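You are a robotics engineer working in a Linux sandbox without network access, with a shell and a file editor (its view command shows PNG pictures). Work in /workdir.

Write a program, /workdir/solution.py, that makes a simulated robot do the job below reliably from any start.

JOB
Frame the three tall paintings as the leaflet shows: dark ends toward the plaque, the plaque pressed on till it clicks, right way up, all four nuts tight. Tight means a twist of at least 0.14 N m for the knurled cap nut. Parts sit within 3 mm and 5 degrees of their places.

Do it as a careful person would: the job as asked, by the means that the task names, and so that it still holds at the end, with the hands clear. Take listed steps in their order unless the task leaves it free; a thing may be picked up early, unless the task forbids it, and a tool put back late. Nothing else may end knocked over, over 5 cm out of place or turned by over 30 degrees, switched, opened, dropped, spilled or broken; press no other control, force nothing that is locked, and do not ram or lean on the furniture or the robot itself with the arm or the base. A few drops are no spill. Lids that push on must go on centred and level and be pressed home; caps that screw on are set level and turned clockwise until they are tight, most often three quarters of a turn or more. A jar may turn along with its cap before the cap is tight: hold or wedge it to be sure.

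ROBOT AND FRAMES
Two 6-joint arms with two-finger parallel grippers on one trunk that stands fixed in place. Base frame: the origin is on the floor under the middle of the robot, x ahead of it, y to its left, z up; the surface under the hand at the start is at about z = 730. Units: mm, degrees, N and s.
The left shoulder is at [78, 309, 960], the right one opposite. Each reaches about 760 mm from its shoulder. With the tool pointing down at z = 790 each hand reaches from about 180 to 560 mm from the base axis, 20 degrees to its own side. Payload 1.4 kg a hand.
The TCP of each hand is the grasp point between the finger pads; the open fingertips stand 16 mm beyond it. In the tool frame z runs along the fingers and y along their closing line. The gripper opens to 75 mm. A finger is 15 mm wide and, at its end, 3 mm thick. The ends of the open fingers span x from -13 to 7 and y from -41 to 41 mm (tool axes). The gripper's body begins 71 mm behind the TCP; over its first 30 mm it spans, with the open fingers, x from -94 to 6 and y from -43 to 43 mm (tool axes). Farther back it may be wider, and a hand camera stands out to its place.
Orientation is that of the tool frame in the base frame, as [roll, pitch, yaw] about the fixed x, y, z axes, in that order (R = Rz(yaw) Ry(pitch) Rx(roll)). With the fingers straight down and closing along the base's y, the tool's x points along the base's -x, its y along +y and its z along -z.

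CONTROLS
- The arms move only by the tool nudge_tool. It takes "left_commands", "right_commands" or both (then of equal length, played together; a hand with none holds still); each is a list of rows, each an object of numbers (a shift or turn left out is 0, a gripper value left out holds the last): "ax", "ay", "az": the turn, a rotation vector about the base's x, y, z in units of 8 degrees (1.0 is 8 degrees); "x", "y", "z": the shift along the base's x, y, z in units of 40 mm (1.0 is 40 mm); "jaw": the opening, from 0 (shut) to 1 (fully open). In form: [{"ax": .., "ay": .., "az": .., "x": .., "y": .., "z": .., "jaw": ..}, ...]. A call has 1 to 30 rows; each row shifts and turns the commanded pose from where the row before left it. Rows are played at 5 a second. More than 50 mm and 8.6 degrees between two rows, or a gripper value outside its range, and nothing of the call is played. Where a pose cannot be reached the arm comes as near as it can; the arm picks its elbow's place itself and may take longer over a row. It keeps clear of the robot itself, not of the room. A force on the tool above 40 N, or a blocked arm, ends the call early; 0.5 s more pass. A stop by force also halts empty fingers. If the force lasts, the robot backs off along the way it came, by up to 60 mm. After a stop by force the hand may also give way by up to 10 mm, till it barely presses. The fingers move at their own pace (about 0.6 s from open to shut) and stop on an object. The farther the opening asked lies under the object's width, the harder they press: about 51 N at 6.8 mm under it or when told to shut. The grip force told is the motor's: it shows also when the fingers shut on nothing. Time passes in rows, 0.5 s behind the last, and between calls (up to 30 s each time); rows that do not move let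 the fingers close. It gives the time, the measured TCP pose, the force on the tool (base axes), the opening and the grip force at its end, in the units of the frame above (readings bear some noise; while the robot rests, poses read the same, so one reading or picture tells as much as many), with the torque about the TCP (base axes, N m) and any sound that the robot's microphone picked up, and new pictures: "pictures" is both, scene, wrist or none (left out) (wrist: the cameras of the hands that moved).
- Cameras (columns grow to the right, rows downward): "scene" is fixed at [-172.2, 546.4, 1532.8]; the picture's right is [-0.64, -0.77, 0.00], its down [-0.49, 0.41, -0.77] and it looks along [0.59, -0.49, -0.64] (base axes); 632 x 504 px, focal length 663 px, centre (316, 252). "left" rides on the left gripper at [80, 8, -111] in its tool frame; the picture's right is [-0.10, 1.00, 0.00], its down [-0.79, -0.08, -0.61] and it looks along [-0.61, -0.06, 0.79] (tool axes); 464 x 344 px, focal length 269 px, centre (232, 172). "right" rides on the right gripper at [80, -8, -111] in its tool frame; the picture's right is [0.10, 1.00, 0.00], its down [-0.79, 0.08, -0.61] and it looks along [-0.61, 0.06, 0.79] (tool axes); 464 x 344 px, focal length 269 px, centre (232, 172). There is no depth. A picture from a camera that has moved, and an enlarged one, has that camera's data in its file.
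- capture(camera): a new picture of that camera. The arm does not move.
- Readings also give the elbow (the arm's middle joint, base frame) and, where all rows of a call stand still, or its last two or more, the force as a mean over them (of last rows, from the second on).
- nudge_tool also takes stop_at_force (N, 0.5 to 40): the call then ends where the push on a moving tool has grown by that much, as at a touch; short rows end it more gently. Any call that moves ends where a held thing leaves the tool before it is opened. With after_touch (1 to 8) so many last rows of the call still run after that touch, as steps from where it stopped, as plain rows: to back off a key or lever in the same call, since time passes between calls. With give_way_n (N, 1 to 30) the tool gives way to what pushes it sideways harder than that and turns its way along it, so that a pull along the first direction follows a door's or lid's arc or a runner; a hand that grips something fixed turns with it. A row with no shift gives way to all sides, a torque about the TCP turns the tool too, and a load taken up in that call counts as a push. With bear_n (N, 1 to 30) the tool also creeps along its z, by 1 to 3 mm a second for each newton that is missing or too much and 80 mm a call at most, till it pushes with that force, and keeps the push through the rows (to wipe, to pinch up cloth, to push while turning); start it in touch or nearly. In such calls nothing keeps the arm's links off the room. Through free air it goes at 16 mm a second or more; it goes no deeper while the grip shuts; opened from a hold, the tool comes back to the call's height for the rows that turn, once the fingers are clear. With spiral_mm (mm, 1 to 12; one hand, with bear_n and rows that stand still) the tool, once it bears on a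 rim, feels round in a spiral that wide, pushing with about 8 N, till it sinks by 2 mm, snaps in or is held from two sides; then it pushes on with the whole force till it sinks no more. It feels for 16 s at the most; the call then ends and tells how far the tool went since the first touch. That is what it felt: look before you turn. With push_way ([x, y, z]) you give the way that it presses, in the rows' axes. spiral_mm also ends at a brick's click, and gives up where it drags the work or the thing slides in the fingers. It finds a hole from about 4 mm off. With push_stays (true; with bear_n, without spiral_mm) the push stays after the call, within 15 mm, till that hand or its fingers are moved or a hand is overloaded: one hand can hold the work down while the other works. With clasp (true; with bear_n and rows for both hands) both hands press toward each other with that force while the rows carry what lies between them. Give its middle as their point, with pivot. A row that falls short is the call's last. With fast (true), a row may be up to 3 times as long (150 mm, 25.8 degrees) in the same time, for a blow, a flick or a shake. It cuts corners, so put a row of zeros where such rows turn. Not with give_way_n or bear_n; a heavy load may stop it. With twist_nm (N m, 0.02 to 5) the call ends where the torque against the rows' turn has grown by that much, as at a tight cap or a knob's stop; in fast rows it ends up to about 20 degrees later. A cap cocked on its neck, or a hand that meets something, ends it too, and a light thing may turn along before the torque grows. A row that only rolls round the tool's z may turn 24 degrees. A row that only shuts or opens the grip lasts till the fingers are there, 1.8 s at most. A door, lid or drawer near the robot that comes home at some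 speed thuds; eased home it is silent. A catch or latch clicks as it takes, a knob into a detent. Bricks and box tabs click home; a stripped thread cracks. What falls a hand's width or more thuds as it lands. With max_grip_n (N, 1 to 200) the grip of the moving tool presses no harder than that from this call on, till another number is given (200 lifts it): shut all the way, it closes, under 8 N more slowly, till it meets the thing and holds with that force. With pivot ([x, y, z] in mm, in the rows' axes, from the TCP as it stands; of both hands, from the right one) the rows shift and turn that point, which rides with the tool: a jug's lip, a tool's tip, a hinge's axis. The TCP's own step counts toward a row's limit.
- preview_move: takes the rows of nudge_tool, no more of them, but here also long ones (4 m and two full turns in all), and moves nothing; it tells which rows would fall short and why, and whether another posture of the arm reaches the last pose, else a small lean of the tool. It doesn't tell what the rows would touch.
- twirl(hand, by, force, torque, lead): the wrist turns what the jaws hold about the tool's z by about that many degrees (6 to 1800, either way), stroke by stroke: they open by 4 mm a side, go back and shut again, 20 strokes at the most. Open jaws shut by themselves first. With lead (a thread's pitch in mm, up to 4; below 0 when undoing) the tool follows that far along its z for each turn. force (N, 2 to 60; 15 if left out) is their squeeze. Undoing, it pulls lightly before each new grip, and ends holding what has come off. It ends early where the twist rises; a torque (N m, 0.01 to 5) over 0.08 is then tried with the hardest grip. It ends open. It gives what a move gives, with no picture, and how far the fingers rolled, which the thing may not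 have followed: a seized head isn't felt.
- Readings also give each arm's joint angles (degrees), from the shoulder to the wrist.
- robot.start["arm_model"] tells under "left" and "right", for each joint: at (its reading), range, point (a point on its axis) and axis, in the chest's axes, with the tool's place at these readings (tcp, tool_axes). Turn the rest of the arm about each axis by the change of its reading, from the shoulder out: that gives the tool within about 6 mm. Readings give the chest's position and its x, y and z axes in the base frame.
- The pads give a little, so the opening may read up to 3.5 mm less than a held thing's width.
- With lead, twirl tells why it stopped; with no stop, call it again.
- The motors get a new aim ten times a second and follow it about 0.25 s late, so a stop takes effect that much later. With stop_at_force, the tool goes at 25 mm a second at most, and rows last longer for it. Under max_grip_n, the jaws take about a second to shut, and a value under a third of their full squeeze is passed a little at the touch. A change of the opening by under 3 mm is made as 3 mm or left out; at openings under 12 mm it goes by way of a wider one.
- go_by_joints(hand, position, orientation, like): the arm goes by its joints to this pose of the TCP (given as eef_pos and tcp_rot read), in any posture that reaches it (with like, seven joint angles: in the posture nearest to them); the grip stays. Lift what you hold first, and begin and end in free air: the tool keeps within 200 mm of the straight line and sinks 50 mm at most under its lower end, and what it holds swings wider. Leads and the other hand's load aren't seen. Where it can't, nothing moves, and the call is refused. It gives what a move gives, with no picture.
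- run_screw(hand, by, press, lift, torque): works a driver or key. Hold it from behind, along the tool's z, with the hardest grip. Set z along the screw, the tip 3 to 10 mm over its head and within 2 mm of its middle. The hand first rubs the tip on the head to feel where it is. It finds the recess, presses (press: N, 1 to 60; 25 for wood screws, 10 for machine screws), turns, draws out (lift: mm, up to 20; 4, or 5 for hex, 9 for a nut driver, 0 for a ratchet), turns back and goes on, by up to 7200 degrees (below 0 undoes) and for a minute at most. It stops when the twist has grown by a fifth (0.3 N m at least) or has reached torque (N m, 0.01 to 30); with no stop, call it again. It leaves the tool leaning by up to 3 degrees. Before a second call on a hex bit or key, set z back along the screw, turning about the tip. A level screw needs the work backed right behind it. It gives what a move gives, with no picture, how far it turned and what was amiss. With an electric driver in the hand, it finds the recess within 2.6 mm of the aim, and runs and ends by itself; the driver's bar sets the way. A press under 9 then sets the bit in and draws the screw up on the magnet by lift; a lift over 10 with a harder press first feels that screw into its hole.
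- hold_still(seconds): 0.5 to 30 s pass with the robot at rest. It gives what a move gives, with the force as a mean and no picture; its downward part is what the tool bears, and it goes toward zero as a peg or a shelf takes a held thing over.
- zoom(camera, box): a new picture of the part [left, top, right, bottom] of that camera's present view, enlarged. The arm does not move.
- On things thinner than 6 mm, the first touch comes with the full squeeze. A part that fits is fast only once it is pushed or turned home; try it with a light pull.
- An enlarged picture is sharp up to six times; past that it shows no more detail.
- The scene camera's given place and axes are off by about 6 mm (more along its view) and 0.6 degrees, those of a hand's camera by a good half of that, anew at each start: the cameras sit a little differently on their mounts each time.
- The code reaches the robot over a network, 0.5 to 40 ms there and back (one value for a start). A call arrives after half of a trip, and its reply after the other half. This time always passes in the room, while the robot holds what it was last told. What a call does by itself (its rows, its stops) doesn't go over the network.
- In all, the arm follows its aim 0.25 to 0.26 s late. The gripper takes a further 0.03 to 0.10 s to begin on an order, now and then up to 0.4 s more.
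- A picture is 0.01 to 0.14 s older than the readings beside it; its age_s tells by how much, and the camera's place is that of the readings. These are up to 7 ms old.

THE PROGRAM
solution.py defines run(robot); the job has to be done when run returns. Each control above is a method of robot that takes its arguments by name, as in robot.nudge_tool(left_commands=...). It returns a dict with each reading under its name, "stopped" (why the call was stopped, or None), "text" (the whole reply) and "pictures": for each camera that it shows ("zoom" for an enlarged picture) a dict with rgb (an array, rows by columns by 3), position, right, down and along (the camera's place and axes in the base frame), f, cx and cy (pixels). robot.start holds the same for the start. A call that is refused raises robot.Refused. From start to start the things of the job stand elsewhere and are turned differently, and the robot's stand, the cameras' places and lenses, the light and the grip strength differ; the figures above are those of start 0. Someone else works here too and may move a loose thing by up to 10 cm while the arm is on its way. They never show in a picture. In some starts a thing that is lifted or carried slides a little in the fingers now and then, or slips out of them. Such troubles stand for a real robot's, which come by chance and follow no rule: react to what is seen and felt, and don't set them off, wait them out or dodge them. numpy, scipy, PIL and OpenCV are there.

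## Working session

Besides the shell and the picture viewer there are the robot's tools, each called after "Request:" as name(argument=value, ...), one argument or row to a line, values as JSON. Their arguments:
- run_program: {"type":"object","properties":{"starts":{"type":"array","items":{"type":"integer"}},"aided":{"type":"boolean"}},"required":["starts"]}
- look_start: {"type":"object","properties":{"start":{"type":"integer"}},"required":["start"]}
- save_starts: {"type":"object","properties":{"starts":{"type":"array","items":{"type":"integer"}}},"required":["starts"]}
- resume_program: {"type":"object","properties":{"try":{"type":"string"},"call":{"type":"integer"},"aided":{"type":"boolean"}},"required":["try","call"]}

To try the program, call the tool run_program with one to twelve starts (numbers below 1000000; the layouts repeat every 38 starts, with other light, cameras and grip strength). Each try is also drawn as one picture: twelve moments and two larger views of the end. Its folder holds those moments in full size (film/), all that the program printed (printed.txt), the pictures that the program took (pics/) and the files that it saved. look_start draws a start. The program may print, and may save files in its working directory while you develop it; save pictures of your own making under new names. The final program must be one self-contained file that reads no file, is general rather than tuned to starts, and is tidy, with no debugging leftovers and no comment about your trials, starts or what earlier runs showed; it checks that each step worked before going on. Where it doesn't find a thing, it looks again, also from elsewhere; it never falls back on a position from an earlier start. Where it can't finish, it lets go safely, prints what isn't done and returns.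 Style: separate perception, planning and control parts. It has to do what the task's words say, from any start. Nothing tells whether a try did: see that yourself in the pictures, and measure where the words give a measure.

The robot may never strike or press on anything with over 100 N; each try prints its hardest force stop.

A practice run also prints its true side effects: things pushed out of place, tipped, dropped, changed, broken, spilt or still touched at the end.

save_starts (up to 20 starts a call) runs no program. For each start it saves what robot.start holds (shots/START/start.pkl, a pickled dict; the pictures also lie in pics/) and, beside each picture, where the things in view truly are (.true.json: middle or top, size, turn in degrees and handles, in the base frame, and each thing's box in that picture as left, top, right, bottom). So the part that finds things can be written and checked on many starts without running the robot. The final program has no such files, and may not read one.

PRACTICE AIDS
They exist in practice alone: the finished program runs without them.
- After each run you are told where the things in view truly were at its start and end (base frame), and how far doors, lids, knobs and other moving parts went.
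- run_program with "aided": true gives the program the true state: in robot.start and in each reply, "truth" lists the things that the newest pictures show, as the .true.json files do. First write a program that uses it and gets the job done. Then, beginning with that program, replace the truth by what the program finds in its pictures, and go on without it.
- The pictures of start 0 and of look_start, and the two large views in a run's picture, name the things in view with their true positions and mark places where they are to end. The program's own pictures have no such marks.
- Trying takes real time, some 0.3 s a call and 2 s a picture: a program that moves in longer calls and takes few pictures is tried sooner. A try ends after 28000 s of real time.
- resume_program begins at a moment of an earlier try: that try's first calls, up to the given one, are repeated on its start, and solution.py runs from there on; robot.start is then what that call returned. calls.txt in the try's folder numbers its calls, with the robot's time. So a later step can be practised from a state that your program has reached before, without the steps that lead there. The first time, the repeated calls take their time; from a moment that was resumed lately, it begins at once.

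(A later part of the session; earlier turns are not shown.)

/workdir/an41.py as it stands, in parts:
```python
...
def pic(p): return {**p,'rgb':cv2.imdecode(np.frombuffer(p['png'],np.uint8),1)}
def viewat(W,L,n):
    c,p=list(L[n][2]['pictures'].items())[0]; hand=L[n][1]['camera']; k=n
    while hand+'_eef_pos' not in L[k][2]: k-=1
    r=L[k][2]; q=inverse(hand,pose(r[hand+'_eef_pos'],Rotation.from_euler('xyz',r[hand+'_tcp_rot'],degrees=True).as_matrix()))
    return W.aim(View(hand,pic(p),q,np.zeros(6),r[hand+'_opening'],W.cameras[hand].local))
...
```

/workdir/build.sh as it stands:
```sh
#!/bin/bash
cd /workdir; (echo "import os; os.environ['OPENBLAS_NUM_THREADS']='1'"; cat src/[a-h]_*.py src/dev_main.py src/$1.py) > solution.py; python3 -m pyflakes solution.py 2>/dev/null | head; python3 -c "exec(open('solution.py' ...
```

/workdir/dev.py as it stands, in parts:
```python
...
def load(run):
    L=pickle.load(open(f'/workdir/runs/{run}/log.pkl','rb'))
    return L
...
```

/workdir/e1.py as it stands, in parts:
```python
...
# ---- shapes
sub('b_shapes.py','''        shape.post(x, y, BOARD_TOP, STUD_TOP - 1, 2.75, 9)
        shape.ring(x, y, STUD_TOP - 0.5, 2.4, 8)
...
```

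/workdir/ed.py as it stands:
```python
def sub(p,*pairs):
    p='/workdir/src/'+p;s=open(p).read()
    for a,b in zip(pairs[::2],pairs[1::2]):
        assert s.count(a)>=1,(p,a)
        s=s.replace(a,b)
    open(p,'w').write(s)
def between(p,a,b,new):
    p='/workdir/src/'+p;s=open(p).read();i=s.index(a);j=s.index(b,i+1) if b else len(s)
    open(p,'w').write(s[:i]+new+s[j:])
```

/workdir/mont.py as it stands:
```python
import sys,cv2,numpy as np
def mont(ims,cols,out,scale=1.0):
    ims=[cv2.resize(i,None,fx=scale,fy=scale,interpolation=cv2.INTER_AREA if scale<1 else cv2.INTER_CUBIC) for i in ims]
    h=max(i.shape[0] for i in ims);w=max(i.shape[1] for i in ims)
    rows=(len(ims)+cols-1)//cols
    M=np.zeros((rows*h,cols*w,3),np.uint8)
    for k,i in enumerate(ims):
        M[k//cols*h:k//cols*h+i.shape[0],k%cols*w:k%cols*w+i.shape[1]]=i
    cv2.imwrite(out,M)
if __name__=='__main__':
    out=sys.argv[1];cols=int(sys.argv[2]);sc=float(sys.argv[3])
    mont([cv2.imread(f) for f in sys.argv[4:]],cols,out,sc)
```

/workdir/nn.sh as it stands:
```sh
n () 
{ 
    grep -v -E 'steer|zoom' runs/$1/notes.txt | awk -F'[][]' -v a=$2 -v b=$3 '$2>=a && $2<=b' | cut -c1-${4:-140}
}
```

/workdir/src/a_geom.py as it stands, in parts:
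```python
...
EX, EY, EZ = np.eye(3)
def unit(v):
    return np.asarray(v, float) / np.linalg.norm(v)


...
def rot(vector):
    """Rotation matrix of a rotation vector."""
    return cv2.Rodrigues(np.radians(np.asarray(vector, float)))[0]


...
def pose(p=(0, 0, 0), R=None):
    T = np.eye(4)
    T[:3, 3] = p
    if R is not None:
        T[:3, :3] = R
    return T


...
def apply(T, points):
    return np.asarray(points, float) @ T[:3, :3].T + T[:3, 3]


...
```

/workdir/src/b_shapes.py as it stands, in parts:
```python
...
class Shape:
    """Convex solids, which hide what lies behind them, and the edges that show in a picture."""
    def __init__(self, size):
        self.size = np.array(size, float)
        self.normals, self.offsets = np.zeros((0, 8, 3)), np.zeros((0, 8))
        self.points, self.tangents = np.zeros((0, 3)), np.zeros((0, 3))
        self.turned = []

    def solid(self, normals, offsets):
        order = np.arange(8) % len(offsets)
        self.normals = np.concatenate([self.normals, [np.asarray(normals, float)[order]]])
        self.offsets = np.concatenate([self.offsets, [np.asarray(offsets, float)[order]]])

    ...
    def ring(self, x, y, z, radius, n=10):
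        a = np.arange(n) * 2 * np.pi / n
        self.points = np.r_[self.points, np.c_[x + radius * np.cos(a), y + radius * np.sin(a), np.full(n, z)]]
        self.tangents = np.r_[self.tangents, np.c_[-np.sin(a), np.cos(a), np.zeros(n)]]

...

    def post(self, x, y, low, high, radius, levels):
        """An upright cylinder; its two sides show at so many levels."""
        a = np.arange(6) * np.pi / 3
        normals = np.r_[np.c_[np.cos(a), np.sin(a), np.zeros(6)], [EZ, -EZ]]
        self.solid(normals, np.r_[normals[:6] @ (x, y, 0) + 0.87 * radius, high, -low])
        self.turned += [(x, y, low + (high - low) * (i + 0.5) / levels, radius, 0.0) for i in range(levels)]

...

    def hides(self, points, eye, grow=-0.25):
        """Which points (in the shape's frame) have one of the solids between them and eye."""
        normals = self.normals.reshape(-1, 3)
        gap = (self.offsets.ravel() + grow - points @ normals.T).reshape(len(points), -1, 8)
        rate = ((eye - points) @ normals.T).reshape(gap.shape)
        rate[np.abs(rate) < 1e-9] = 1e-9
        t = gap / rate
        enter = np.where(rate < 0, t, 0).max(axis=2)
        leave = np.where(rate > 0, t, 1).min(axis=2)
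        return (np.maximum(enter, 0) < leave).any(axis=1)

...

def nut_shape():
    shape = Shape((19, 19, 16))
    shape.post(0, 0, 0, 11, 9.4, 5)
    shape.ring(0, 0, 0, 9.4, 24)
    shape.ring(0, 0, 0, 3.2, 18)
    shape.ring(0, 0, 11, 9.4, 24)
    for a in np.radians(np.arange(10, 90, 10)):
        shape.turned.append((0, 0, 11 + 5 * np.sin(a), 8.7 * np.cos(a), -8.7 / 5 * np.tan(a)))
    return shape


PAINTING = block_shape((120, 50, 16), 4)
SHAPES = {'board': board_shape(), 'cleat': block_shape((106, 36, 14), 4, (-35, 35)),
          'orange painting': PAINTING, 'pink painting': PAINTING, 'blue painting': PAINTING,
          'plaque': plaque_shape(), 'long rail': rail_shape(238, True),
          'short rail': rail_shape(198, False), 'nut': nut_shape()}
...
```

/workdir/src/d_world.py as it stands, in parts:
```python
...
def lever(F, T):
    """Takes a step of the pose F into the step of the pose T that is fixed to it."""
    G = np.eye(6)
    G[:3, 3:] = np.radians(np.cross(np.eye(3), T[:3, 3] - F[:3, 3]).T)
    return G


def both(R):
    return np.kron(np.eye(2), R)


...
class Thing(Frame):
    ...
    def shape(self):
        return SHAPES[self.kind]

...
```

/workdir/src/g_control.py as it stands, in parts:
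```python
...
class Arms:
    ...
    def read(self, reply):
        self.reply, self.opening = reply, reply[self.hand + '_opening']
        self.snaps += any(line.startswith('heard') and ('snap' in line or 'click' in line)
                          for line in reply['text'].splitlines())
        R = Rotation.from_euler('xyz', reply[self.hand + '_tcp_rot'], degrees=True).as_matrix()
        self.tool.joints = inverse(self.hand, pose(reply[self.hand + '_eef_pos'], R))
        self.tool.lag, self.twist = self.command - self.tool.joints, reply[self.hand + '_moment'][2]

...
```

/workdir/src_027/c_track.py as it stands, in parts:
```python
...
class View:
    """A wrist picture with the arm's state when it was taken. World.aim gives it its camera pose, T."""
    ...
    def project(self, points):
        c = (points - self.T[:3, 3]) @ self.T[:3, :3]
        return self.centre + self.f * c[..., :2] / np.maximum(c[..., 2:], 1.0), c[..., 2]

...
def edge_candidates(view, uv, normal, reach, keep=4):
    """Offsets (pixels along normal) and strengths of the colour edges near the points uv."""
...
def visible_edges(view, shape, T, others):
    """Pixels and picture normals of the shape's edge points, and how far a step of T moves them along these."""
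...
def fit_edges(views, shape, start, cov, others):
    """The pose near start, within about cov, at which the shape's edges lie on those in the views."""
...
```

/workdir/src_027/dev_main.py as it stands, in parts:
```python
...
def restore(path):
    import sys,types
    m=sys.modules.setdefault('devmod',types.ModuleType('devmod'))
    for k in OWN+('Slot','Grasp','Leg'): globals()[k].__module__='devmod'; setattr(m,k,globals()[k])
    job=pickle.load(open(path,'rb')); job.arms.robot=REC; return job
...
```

```bash
cd /workdir && cat pv.py an41.py; for s in 9 10 14 34; do echo "== $s"; grep -E 'STATE|examine|=====|SETBACK|NOPLAN|found|Error|set down' runs/028_start$s/notes.txt | grep -v -E 'STATE' | grep -v -E 'examine nut.* [0-3]\.[0-9]+ 2 0' | cut -c1-130; done
```

```text
import sys,pickle,cv2,numpy as np,os
from mont import mont
run=sys.argv[1];L=pickle.load(open(f'/workdir/runs/{run}/log.pkl','rb'));ims=[]
O=pickle.load(open(f'/workdir/runs/{run}/over.pkl','rb')) if os.path.exists(f'/workdir/runs/{run}/over.pkl') else {}
crop=os.environ.get('CROP');crop=eval(crop) if crop else None;Z=float(os.environ.get('Z',1))
for a in sys.argv[2:]:
    n=int(a.rstrip('o'))
    while not L[n][2].get('pictures'):n-=1
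    for c,p in L[n][2]['pictures'].items():
        im=cv2.imdecode(np.frombuffer(p['png'],np.uint8),1)[...,::-1].copy();im=(255*(im/255.)**.75).astype(np.uint8)
        im=cv2.resize(im,None,fx=Z,fy=Z,interpolation=cv2.INTER_CUBIC)
        if a.endswith('o'):
            for k,uv in enumerate(O.get(n) or []):
                for u in uv: cv2.circle(im,tuple(((u+.5)*Z-.5).round().astype(int)),1 if Z>1.9 else 0,[(0,255,0),(0,255,255),(255,0,255),(255,255,0)][k%4],-1)
        if crop: im=im[int(crop[1]*Z):int(crop[3]*Z),int(crop[0]*Z):int(crop[2]*Z)].copy()
        cv2.putText(im,str(n),(5,18),0,.6,(0,255,255),2);ims.append(im)
mont(ims,min(int(os.environ.get('N',3)),len(ims)),'/workdir/v/a.png',1.0)
exec(open('/workdir/solution.py').read())
import glob,re
def pic(p): return {**p,'rgb':cv2.imdecode(np.frombuffer(p['png'],np.uint8),1)}
def viewat(W,L,n):
    c,p=list(L[n][2]['pictures'].items())[0]; hand=L[n][1]['camera']; k=n
    while hand+'_eef_pos' not in L[k][2]: k-=1
    r=L[k][2]; q=inverse(hand,pose(r[hand+'_eef_pos'],Rotation.from_euler('xyz',r[hand+'_tcp_rot'],degrees=True).as_matrix()))
    return W.aim(View(hand,pic(p),q,np.zeros(6),r[hand+'_opening'],W.cameras[hand].local))
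def nutsh(r,rs,rd):
    shape = Shape((19, 19, 16)); shape.post(0, 0, 0, 11, rs, 5); shape.ring(0, 0, 0, r, 24); shape.ring(0, 0, 0, 3.3, 10); shape.ring(0, 0, 11, r, 24)
    for a in np.radians(np.arange(10, 90, 10)): shape.turned.append((0, 0, 11 + 5 * np.sin(a), rd * np.cos(a), -rd / 5 * np.tan(a)))
    return shape
def plsh(i):
    s=block_shape((60,16,14),3); top=s.points[:,2]>13.9; s.points[top,:2]=np.clip(s.points[top,:2],(-30+i,-8+i),(30-i,8-i)); return s
if __name__=='__main__':
  for d in sorted(glob.glob('runs/027_start*')):
    L=None
    for l in open(d+'/notes.txt'):
        m=re.match(r'\[(\d+)\] examine (nut|plaque) \[(.*?)\] (\S+)',l)
        if not m or float(m[4])>8: continue
        n=int(m[1]); L=L or pickle.load(open(d+'/log.pkl','rb'))
        ck=max(int(c.split('_')[-1][:-4]) for c in glob.glob(d+'/ck_*') if int(c.split('_')[-1][:-4])<=n)
        if n-ck>15: continue
        W=restore(f'{d}/ck_{ck}.pkl').world; mid=np.array(m[3].split(),float); t=min(W.things,key=lambda t:np.linalg.norm(t.middle-mid))
        out=[]
        for k in (n,n-1):
            v=viewat(W,L,k); T=flat_pose(*mid[:2],738,yaw_of(t.T)); u=unit(mid-v.T[:3,3]); cov=np.diag([1,1,1,.3,.3,1.])**2; cov[:3,:3]+=16*np.outer(u,u)
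            if m[2]=='nut':cov[5,5]=.01
            shs=[nutsh(r,r,8.7) for r in (9.5,9.25,9.0)] if m[2]=='nut' else [plsh(i) for i in (0,.5,.8)]
            F=[fit_edges([v],s,T,cov,[]) for s in shs]
            out+=[np.array([f.T[2,3]-738 for f in F]).round(1),np.array([f.match for f in F])]
        print(d[14:],n,m[2],round(t.T[2,3]-738,1),*out)
== 9
[110] examine long rail [421.9  352.42 739.22] 89.98 3 0.89 0.8 0.77 90.44 [422.96 340.32 738.94]
[110] NOPLAN
== 10
[110] examine long rail [404.48 448.83 739.42] 90.14 3 0.88 0.82 0.79 89.99 [403.26 437.04 739.13]
[110] ===== long rail left False 4.8 38.0 0 [324.03   8.6  735.67] 30.0
[142] set down [ 1.69 -0.7  44.93 -0.75  0.18  0.11]
[170] found long rail [351.6    6.91 741.91] 179.26 False
[222] examine long rail [350.98   7.15 741.05] 179.3 3 0.8 0.84 0.74 179.18 [350.92   6.8  752.82]
[222] ===== long rail right False 2.17 32.0 24 [291.73  38.92 752.36] 125.33
[250] set down [ 0.67 -1.18  2.5  -0.45 -0.84  0.29]
[261] REFUSED it found no way there; nothing moved
[262] REFUSED it found no way there; nothing moved
[281] found long rail [286.21  37.64 738.17] 91.0 False
[293] examine long rail [286.28  37.25 738.28] 90.77 3 0.79 0.78 0.75 90.15 [298.27  35.72 738.63]
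[293] ===== long rail left False 2.81 38.0 0 [319.54 -21.7  735.53] 30.0
[320] set down [-3.32  0.79  2.11  0.59 -0.27 -0.39]
[351] found long rail [300.96 -26.85 738.35] 89.38 False
[363] examine long rail [301.2  -26.68 737.98] 89.6 3 0.8 0.74 0.71 90.58 [312.79 -21.77 737.21]
[363] NOPLAN
== 14
[109] examine long rail [497.08 397.39 747.32] 9.56 3 0.73 0.79 0.79 8.77 [496.84 395.76 735.4 ]
[122] examine short rail [366.   154.66 738.81] 90.23 3 0.78 0.82 0.79 89.97 [377.97 153.26 738.88]
[122] ===== short rail left False 1.97 38.0 0 [372.02  24.48 735.52] 30.0
[151] set down [-3.54  3.6   4.44  1.25  1.52  0.02]
[179] found short rail [388.91  29.   742.16] 86.21 False
[205] examine nut [548.77 157.56 741.12] 175.09 3 0.39 0.32 0.4 2.95 [548.84 157.18 737.79]
[237] examine short rail [388.16  28.98 742.21] 86.15 3 0.72 0.78 0.75 86.32 [376.38  29.66 741.8 ]
[237] ===== short rail left False 0.95 38.0 0 [372.    24.18 737.1 ] 30.0
[264] set down [-1.26  1.56  2.2  -0.06  0.58 -0.57]
[292] found short rail [385.82  26.64 737.91] 89.76 False
[304] examine short rail [385.83  26.49 737.99] 89.72 3 0.7 0.8 0.77 89.79 [373.71  26.77 738.04]
[304] ===== short rail left False 1.03 38.0 0 [372.    24.08 735.52] 30.0
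[332] set down [-3.5   1.7   0.69 -0.17  2.1  -0.26]
[360] found short rail [385.05  25.51 738.12] 89.76 False
[372] examine short rail [384.85  25.56 738.19] 89.77 3 0.69 0.78 0.75 89.82 [372.87  25.93 737.87]
[372] ===== short rail left False 1.03 38.0 0 [372.    24.12 735.53] 30.0
[400] set down [-1.98  1.56  1.28 -0.12  1.73 -0.61]
[428] found short rail [368.71  25.78 741.49] 0.26 False
== 34
[109] examine long rail [551.49 379.44 738.96] 90.0 3 0.86 0.86 0.83 89.42 [550.71 367.58 738.14]
[109] ===== long rail left False 2.2 38.0 0 [388.01 -71.63 735.64] 30.0
[133] set down [-3.16  2.62 -1.45  0.36  1.66 -0.39]
[136] REFUSED it found no way there; nothing moved
[165] found long rail [406.85 -70.5  737.86] 89.07 False
[180] examine nut [609.61 120.81 746.02] 0.12 0 None 0.0 0.0 0.0 [609.61 120.81 738.  ]
[200] found nut [615.46 118.75 741.93] 0.39 False
[230] found nut [456.58 120.58 746.24] 1.32 False
[252] examine long rail [405.87 -70.37 737.88] 89.61 3 0.75 0.8 0.77 89.78 [394.18 -69.56 737.32]
[252] ===== long rail left False 1.03 38.0 0 [388.02 -71.5  735.56] 30.0
[276] set down [-3.9   2.88  0.6   0.87  1.1  -0.82]
[279] REFUSED it found no way there; nothing moved
[308] found long rail [400.68 -69.94 737.67] 89.29 False
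```

```bash
cd /workdir && source nn.sh; n 028_start34 120 142; python3 - <<'E'
import pickle
L=pickle.load(open('runs/028_start34/log.pkl','rb'))
for n in range(124,142):
    r=L[n][2]; print(n,L[n][0],r.get('left_eef_pos'),r.get('left_tcp_rot'),r.get('left_opening'),r.get('left_force'),list(r['pictures']))
E
ls runs/028_start34/film; ls runs/028_start34/pics | head
```

```text
[125] lifted 0.75 None  [ 0.77  0.48 -0.43  0.1 ]
[133] set down [-3.16  2.62 -1.45  0.36  1.66 -0.39]
[136] !! nudge_tool None ["left hand out of reach, approached as far as the arm can: row 16 (row 16: the arm would meet the robot's body; sh
[136] REFUSED it found no way there; nothing moved
124 nudge_tool [488.2, 374.8, 814.6] [-178.9, 9.1, 179.9] 23.2 [-0.2, -0.4, -1.3] []
125 capture None None None None ['left']
126 nudge_tool [375.4, -16.2, 831.2] [119.0, 11.3, 80.5] 23.2 [2.0, -2.4, 0.6] []
127 go_by_joints [375.6, -16.2, 831.6] [118.9, 11.3, 80.5] 23.2 [1.5, -1.0, 2.1] []
128 hold_still [375.6, -16.2, 831.6] [118.9, 11.3, 80.5] 23.2 [0.9, 0.0, 1.8] []
129 capture None None None None ['left']
130 nudge_tool [372.9, -11.7, 764.4] [120.2, 9.6, 80.8] 23.2 [-0.2, 0.7, -0.2] []
131 nudge_tool [373.4, -12.2, 762.6] [120.7, 10.3, 80.7] 23.2 [-0.4, -1.9, -1.2] []
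132 nudge_tool [373.8, -13.1, 763.6] [120.5, 10.6, 80.6] 23.2 [-0.6, -1.4, -0.9] []
133 nudge_tool [372.4, -12.2, 759.6] [120.8, 10.2, 80.6] 23.2 [-1.0, 0.7, 3.4] []
134 nudge_tool [372.5, -12.5, 760.1] [120.8, 10.3, 80.6] 23.2 [-1.2, -0.1, 0.3] []
135 nudge_tool [373.3, -12.2, 761.5] [120.4, 10.3, 80.7] 28.1 [-0.5, -0.8, 0.6] []
136 nudge_tool [345.6, -4.5, 759.2] [120.8, 9.9, 80.7] 28.1 [1.3, -1.6, -1.7] []
137 hold_still [345.6, -4.5, 759.2] [120.8, 9.9, 80.7] 28.1 [1.1, -2.4, -2.0] []
138 nudge_tool [347.1, -8.0, 771.4] [120.6, 10.7, 80.8] 28.1 [1.2, -1.8, -1.2] []
139 nudge_tool [346.7, -6.9, 778.5] [121.2, 10.4, 81.2] 28.1 [0.5, -2.7, -0.9] []
140 nudge_tool [346.8, -5.8, 824.8] [120.3, 11.5, 80.9] 28.1 [1.1, -1.2, 0.0] []
141 nudge_tool [309.9, 14.2, 823.0] [-179.6, 2.7, 134.8] 74.5 [-6.2, 6.4, 0.1] []
00_0s.png
01_25s.png
02_44s.png
03_67s.png
04_89s.png
05_128s.png
06_160s.png
07_193s.png
08_244s.png
09_310s.png
10_368s.png
11_434s.png
000_left.json
000_left.png
000_right.json
000_right.png
000_scene.json
000_scene.png
009_right.json
009_right.png
014_right.json
014_right.png
```

View /workdir/runs/028_start34/film.png

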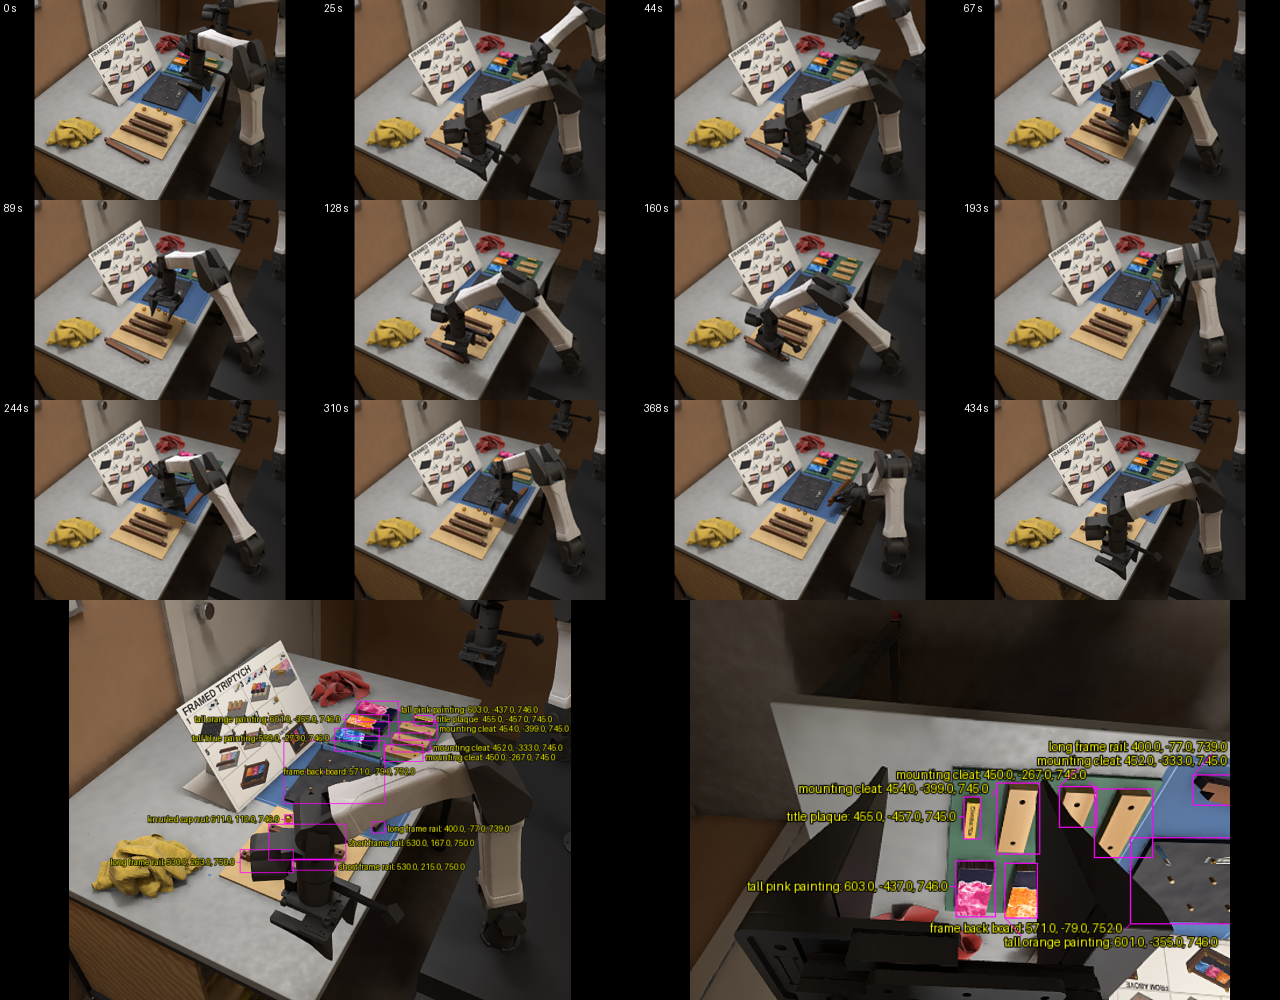

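```bash
cd /workdir && cat > an51.py <<'E'
# montage of nut close-ups from examine calls: RUN_start:n ...
exec(open('/workdir/an41.py').read().split("if __name__")[0])
import sys
from mont import mont
ims=[]
for a in sys.argv[1:]:
    d,n=a.split(':');L=pickle.load(open(f'runs/028_start{d}/log.pkl','rb'))
    for k in [k for k in range(int(n)-14,int(n)+1) if L[k][0]=='zoom'][-3:]:
        im=pic(L[k][2]['pictures']['zoom'])['rgb'][72:272,132:332].copy();im=(255*(im/255.)**.75).astype(np.uint8)[...,::-1].copy()
        cv2.putText(im,f'{d}:{k}',(3,14),0,.5,(0,255,255),1);ims.append(im)
mont(ims,6,'v/a.png',1.0)
E
python3 an51.py 0:142 18:152 29:154 32:154 1:147 19:153 1:122 14:205
```

```text
(no output)
```

View /workdir/v/a.png

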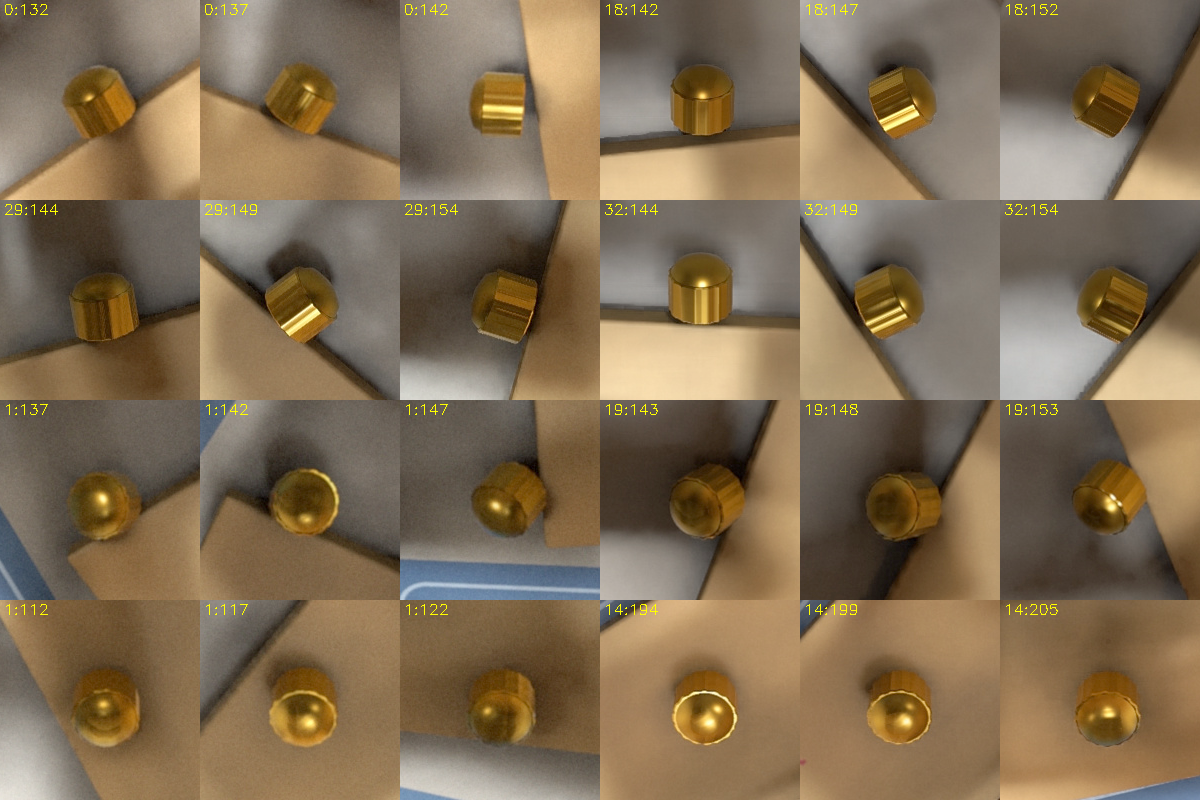

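```bash
cd /workdir && cat > an52.py <<'E'
# dataset of nut examinations
exec(open('/workdir/an41.py').read().split("if __name__")[0])
D=[]
TRUE={(0,142):90,(18,152):90,(29,154):90,(29,190):90,(32,154):90,(1,147):29,(19,153):31,(1,213):None}
for s in (0,1,18,19,29,32,9,10,14,34):
    d=f'runs/028_start{s}';L=pickle.load(open(d+'/log.pkl','rb'))
    for l in open(d+'/notes.txt'):
        m=re.match(r'\[(\d+)\] examine nut \[(.*?)\] (\S+) (\d)',l)
        if not m or m[4]=='0': continue
        n=int(m[1]);ck=max(int(c.split('_')[-1][:-4]) for c in glob.glob(d+'/ck_*') if int(c.split('_')[-1][:-4])<=n)
        W=restore(f'{d}/ck_{ck}.pkl').world;mid=np.array(m[2].split(),float)
        ks=[k for k in range(n-16,n+1) if L[k][0]=='zoom'][-int(m[4]):]
        D.append((s,n,TRUE.get((s,n),0),mid,[viewat(W,L,k) for k in ks],[viewat(W,L,k-1) for k in ks]))
pickle.dump([(s,n,t,mid,[vars(v) for v in a],[vars(v) for v in b]) for s,n,t,mid,a,b in D],open('/tmp/nuts.pkl','wb'));print(len(D))
E
python3 an52.py; cat > an53.py <<'E'
exec(open('/workdir/an41.py').read().split("if __name__")[0])
import sys
def mk(d):
    v=View.__new__(View);v.__dict__.update(d);return v
D=[(s,n,t,mid,[mk(v) for v in a],[mk(v) for v in b]) for s,n,t,mid,a,b in pickle.load(open('/tmp/nuts.pkl','rb'))]
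def variant(v,scale,mode):
    v=copy.copy(v)
    if scale!=1:
        v.rgb=cv2.resize(v.rgb,None,fx=scale,fy=scale,interpolation=cv2.INTER_AREA);v.clear=cv2.resize(v.clear,v.rgb.shape[1::-1],interpolation=cv2.INTER_NEAREST)
        v.f*=scale;v.centre=(v.centre+.5)*scale-.5;v.size=np.array(v.rgb.shape[1::-1])
    if mode:
        lg=np.log(v.rgb+8);g=lg.mean(2,keepdims=True)
        v.rgb=np.float32(60+100*(lg-g)+mode*(g-4))
    return v
def hyp(views,mid,az=45,sp=12):
    ways=[(np.eye(3),3)]+[(rot(EZ*a)@rot(EY*t),sp) for t in (30,90) for a in range(0,360,az)]+[(rot(EY*180),3)]
    out=[]
    for R,s in ways:
        T=pose(mid-R[:,2]*8,R);turn=lever(pose(mid),T)@both(R);cov=turn@np.diag(np.square([2.5,2.5,2.5,s,s,.1]))@turn.T
        F=[fit_edges([v],SHAPES['nut'],T,cov,[]) for v in views]
        ax=unit(np.sum([f.T[:3,2] for f in F],0))
        out.append((np.mean([f.match for f in F]),np.degrees(np.arccos(ax[2]))))
    return np.array(out)
if __name__=='__main__':
  for scale,mode in eval(sys.argv[1]):
    R=[];line=''
    for s,n,t,mid,Z,V in D:
        if t==0 and (s+n)%3: continue
        o=hyp([variant(v,scale,mode) for v in Z],mid)
        if t is None: line+=f' phantom {o[:,0].max():.2f}';continue
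        ok=np.abs(o[:,1]-t)<15;a,b=o[ok,0].max(initial=0),o[~ok,0].max()
        R.append((t,a,a-b))
        if t: line+=f' {t}:{a:.2f}/{a-b:+.2f}'
    R=np.array(R);U=R[R[:,0]==0]
    print(scale,mode,'upright match',U[:,1].min().round(2),U[:,1].mean().round(2),'margin',U[:,2].min().round(2),U[:,2].mean().round(2),line,flush=True)
E
(python3 an53.py "[(1,0),(.67,0),(.5,0)]" > /tmp/o1.txt 2>&1 & python3 an53.py "[(1,20),(.67,20),(.5,20),(.67,50)]" > /tmp/o2.txt 2>&1; wait); cat /tmp/o1.txt /tmp/o2.txt
```

```text
44
1 0 upright match 0.44 0.5 margin 0.04 0.1  90:0.37/+0.01 29:0.52/+0.18 phantom 0.23 90:0.44/+0.07 31:0.50/+0.15 90:0.45/+0.11 90:0.50/+0.11 90:0.45/+0.07
0.67 0 upright match 0.48 0.55 margin 0.03 0.1  90:0.44/-0.01 29:0.61/+0.23 phantom 0.26 90:0.48/+0.04 31:0.55/+0.17 90:0.46/+0.06 90:0.50/+0.11 90:0.48/+0.04
0.5 0 upright match 0.5 0.58 margin 0.02 0.1  90:0.46/-0.03 29:0.64/+0.25 phantom 0.29 90:0.50/+0.00 31:0.60/+0.17 90:0.49/+0.05 90:0.49/+0.04 90:0.50/-0.02
1 20 upright match 0.39 0.5 margin 0.0 0.06  90:0.41/+0.05 29:0.49/+0.19 phantom 0.22 90:0.44/+0.05 31:0.50/+0.11 90:0.39/+0.01 90:0.40/+0.00 90:0.45/+0.05
0.67 20 upright match 0.51 0.57 margin 0.03 0.07  90:0.45/+0.01 29:0.55/+0.20 phantom 0.26 90:0.45/-0.00 31:0.56/+0.12 90:0.41/-0.05 90:0.44/-0.01 90:0.45/-0.02
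0.5 20 upright match 0.56 0.62 margin 0.02 0.06  90:0.49/-0.04 29:0.62/+0.23 phantom 0.30 90:0.49/-0.04 31:0.62/+0.10 90:0.47/-0.01 90:0.47/-0.04 90:0.50/-0.05
0.67 50 upright match 0.52 0.58 margin 0.02 0.08  90:0.47/+0.01 29:0.56/+0.19 phantom 0.28 90:0.45/-0.04 31:0.56/+0.15 90:0.42/-0.03 90:0.48/+0.03 90:0.47/-0.00
```

```bash
cd /workdir && cat > an54.py <<'E'
exec(open('/workdir/an53.py').read().split("if __name__")[0])
from mont import mont
ims=[]
for s,n,t,mid,Z,V in D:
    if (s,n) not in ((0,142),(18,152),(32,154),(14,205)):continue
    for v in Z:
        best=None
        for a in range(0,360,30):
            R=rot(EZ*a)@rot(EY*t);T=pose(mid-R[:,2]*8,R);turn=lever(pose(mid),T)@both(R);cov=turn@np.diag(np.square([2.5,2.5,2.5,6,6,.1]))@turn.T
            f=fit_edges([v],SHAPES['nut'],T,cov,[])
            if not best or f.match>best.match:best=f
        uv,nn,J=visible_edges(v,SHAPES['nut'],best.T,[]);o,st=edge_candidates(v,uv,nn,3);m=(st*np.exp(-.5*o**2)).max(1)
        c=v.project(apply(best.T,EZ*8))[0].astype(int);K=2.5
        im=cv2.resize((255*(v.rgb[c[1]-60:c[1]+60,c[0]-60:c[0]+60,::-1]/255)**.75).astype(np.uint8),None,fx=K,fy=K,interpolation=cv2.INTER_CUBIC)
        for u,k in zip(uv,m):cv2.circle(im,tuple(((u-c+60+.5)*K).astype(int)),2,(0,255,0) if k>.4 else (0,0,255),-1)
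        cv2.putText(im,f'{s} {best.match:.2f}',(3,14),0,.5,(0,255,255),1);ims.append(im)
mont(ims,4,'v/a.png',1.0)
E
python3 an54.py
```

```text
Traceback (most recent call last):
  File "/workdir/an54.py", line 1, in <module>
    exec(open('/workdir/an53.py').read().split("if __name__")[0])
    ~~~~^^^^^^^^^^^^^^^^^^^^^^^^^^^^^^^^^^^^^^^^^^^^^^^^^^^^^^^^^
  File "<string>", line 1
    exec(open('/workdir/an41.py').read().split("
                                               ^
SyntaxError: unterminated string literal (detected at line 1)
```

View /workdir/v/a.png

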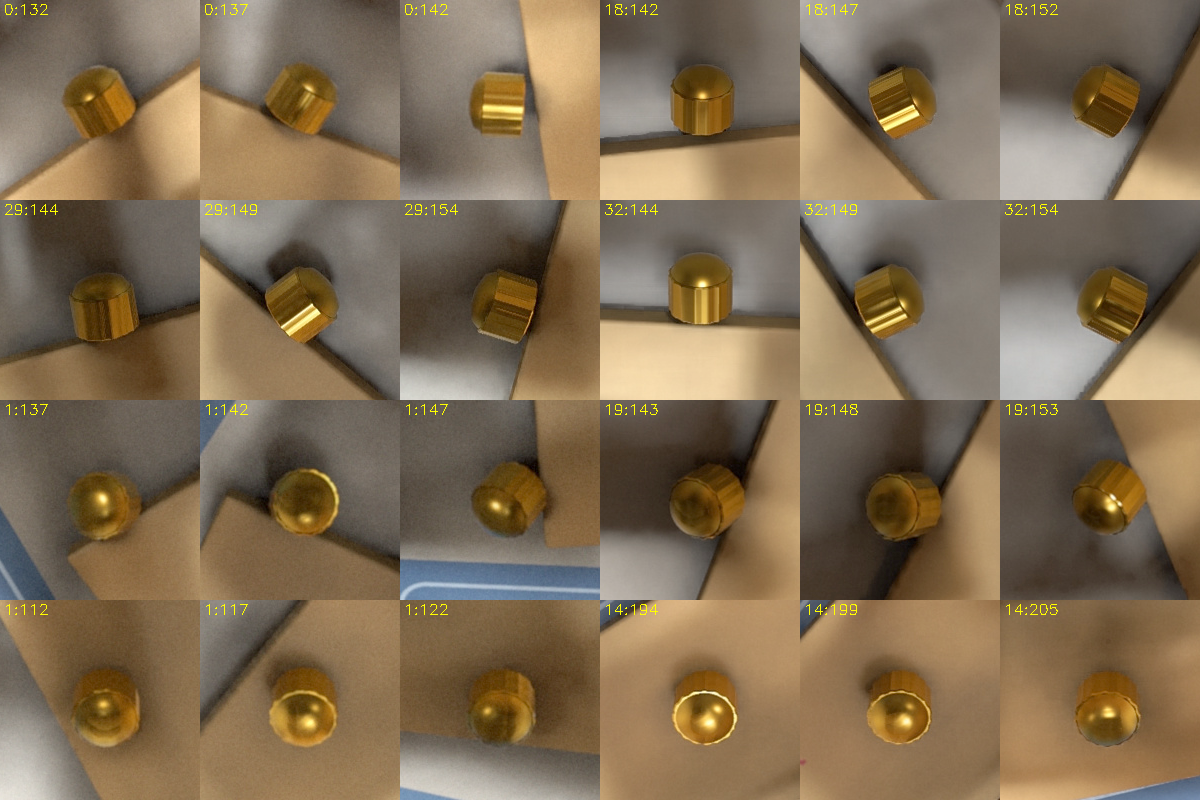

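```bash
cd /workdir && sed -n '1,/^if __name__/p' an41.py | head -n -1 > lib41.py && (cat lib41.py; sed -n '2,/^if __name__/p' an53.py | head -n -1) > lib53.py && sed -i "1s/.*/exec(open('lib53.py').read())/" an54.py && python3 an54.py && echo ok
```

```text
ok
```

View /workdir/v/a.png

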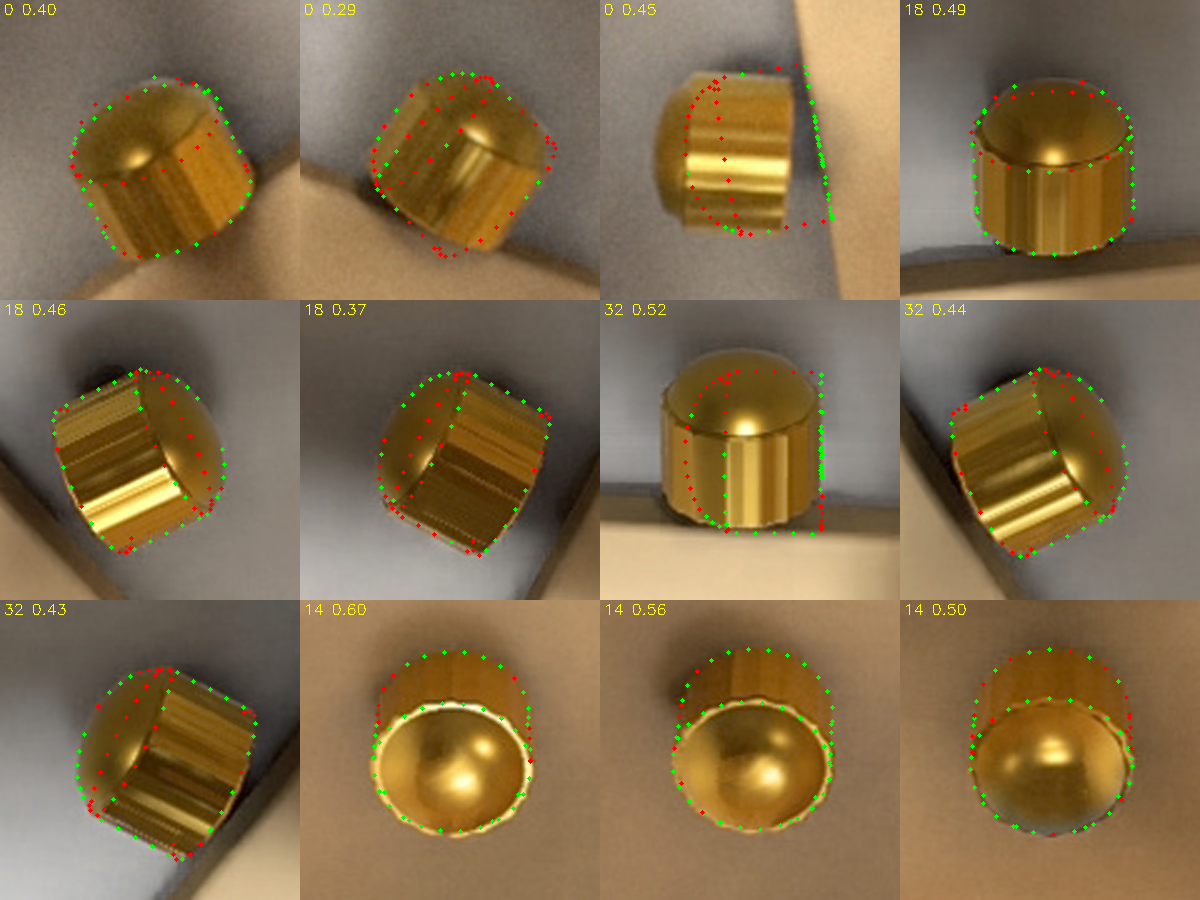

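```bash
cd /workdir && cat > e4.py <<'E'
from ed import *
sub('b_shapes.py',"        self.turned = []\n","        self.turned, self.domes = [], []\n")
between('b_shapes.py',"    def post(self","    def hides(self",'''    def post(self, x, y, low, high, radius, levels=0):
        """An upright cylinder; its two sides show at so many levels."""
        a = np.arange(6) * np.pi / 3
        normals = np.r_[np.c_[np.cos(a), np.sin(a), np.zeros(6)], [EZ, -EZ]]
        self.solid(normals, np.r_[normals[:6] @ (x, y, 0) + 0.87 * radius, high, -low])
        self.turned += [(x, y, low + (high - low) * (i + 0.5) / levels, radius) for i in range(levels)]

    def dome(self, z, radius, height):
        self.domes.append((EZ * z, np.array([radius, radius, height])))
        for share in (0.45, 0.7, 0.9):
            self.post(0, 0, z - 1, z + share * height, radius * np.sqrt(1 - share ** 2))

    def edges(self, eye):
        """Edge points and their directions as seen from eye (in the shape's frame), hidden ones included."""
        points, tangents = [self.points], [self.tangents]
        x, y, z, radius = np.reshape(self.turned, (-1, 4)).T
        c = radius / np.maximum(np.hypot(eye[0] - x, eye[1] - y), 1e-6)
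        for side in (-1, 1):
            a = np.arctan2(eye[1] - y, eye[0] - x) + side * np.arccos(np.minimum(c, 1))
            points.append(np.c_[x + radius * np.cos(a), y + radius * np.sin(a), z][c < 1])
            tangents.append(np.tile(EZ, (len(points[-1]), 1)))
        for centre, radii in self.domes:
            u = unit(np.cross(eye - centre, EZ) + 1e-9)
            v = np.cross(u, unit((eye - centre) / radii))
            a = np.linspace(0.25, np.pi - 0.25, 12)[:, None]
            points.append(centre + radii * (u * np.cos(a) + v * np.sin(a)))
            tangents.append(radii / radii[0] * (v * np.cos(a) - u * np.sin(a)))
        return np.concatenate(points), np.concatenate(tangents)

''')
between('b_shapes.py',"def nut_shape","PAINTING = ",'''def nut_shape():
    shape = Shape((19, 19, 16))
    shape.post(0, 0, 0, 11, 9.4, 5)
    shape.dome(11, 8.7, 5)
    shape.ring(0, 0, 0.1, 9.4, 24)
    shape.ring(0, 0, 0.2, 3.2, 12)
    shape.ring(0, 0, 10.9, 9.4, 24)
    return shape


''')
E
python3 e4.py && ./build.sh exp18 && cat > an53.py <<'E'
exec(open('lib53.py').read())
def hyp(views,mid,joint,az=45,sp=12):
    ways=[(np.eye(3),3)]+[(rot(EZ*a)@rot(EY*t),sp) for t in (30,90) for a in range(0,360,az)]+[(rot(EY*180),3)]
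    out=[]
    for R,s in ways:
        T=pose(mid-R[:,2]*8,R);turn=lever(pose(mid),T)@both(R);cov=turn@np.diag(np.square([2.5,2.5,2.5,s,s,.1]))@turn.T
        if joint:
            f=fit_edges(views,SHAPES['nut'],T,cov,[]);T=f.T;turn=lever(pose(apply(T,EZ*8)),T)@both(T[:3,:3]);cov=turn@np.diag(np.square([.7,.7,.7,2,2,.1]))@turn.T
        F=[fit_edges([v],SHAPES['nut'],T,cov,[]) for v in views] if joint<2 else [f]
        ax=unit(np.sum([f.T[:3,2] for f in F],0))
        out.append((np.mean([f.match for f in F]),np.degrees(np.arccos(ax[2]))))
    return np.array(out)
for scale,mode,joint in eval(sys.argv[1]):
    R=[];line=''
    for s,n,t,mid,Z,V in D:
        if t==0 and (s+n)%3: continue
        o=hyp([variant(v,scale,mode) for v in Z],mid,joint)
        if t is None: line+=f' phantom {o[:,0].max():.2f}';continue
        ok=np.abs(o[:,1]-t)<15;a,b=o[ok,0].max(initial=0),o[~ok,0].max()
        R.append((t,a,a-b))
        if t: line+=f' {t}:{a:.2f}/{a-b:+.2f}'
    R=np.array(R);U=R[R[:,0]==0]
    print(scale,mode,joint,'upright match',U[:,1].min().round(2),U[:,1].mean().round(2),'margin',U[:,2].min().round(2),U[:,2].mean().round(2),line,flush=True)
E
(python3 an53.py "[(1,0,0),(1,0,1),(1,0,2),(.67,0,0)]" > /tmp/o1.txt 2>&1 & python3 an53.py "[(.67,0,1),(.67,0,2),(.5,0,1),(.67,50,1)]" > /tmp/o2.txt 2>&1; wait); cat /tmp/o1.txt /tmp/o2.txt
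```

```text
1 0 0 upright match 0.42 0.51 margin 0.04 0.08  90:0.39/+0.03 29:0.48/+0.16 phantom 0.22 90:0.50/+0.15 31:0.49/+0.11 90:0.52/+0.17 90:0.53/+0.18 90:0.49/+0.12
1 0 1 upright match 0.43 0.48 margin 0.03 0.09  90:0.44/+0.13 29:0.49/+0.15 phantom 0.20 90:0.47/+0.13 31:0.50/+0.18 90:0.47/+0.13 90:0.50/+0.18 90:0.38/+0.04
1 0 2 upright match 0.29 0.41 margin 0.0 0.06  90:0.37/+0.09 29:0.43/+0.13 phantom 0.20 90:0.38/+0.07 31:0.38/+0.12 90:0.35/+0.03 90:0.38/+0.08 90:0.37/+0.08
0.67 0 0 upright match 0.5 0.56 margin 0.03 0.08  90:0.45/+0.02 29:0.57/+0.20 phantom 0.25 90:0.52/+0.09 31:0.56/+0.13 90:0.53/+0.15 90:0.54/+0.14 90:0.51/+0.08
0.67 0 1 upright match 0.48 0.54 margin 0.07 0.11  90:0.54/+0.17 29:0.56/+0.19 phantom 0.26 90:0.51/+0.09 31:0.55/+0.12 90:0.52/+0.16 90:0.53/+0.15 90:0.43/+0.01
0.67 0 2 upright match 0.37 0.48 margin 0.04 0.09  90:0.42/+0.07 29:0.52/+0.17 phantom 0.24 90:0.46/+0.13 31:0.44/+0.08 90:0.42/+0.09 90:0.42/+0.06 90:0.40/+0.07
0.5 0 1 upright match 0.51 0.58 margin 0.06 0.09  90:0.56/+0.14 29:0.62/+0.20 phantom 0.29 90:0.53/+0.05 31:0.60/+0.18 90:0.53/+0.13 90:0.53/+0.10 90:0.54/+0.06
0.67 50 1 upright match 0.46 0.55 margin -0.01 0.04  90:0.51/+0.11 29:0.55/+0.16 phantom 0.27 90:0.49/+0.07 31:0.57/+0.18 90:0.49/+0.08 90:0.49/+0.04 90:0.44/+0.01
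```

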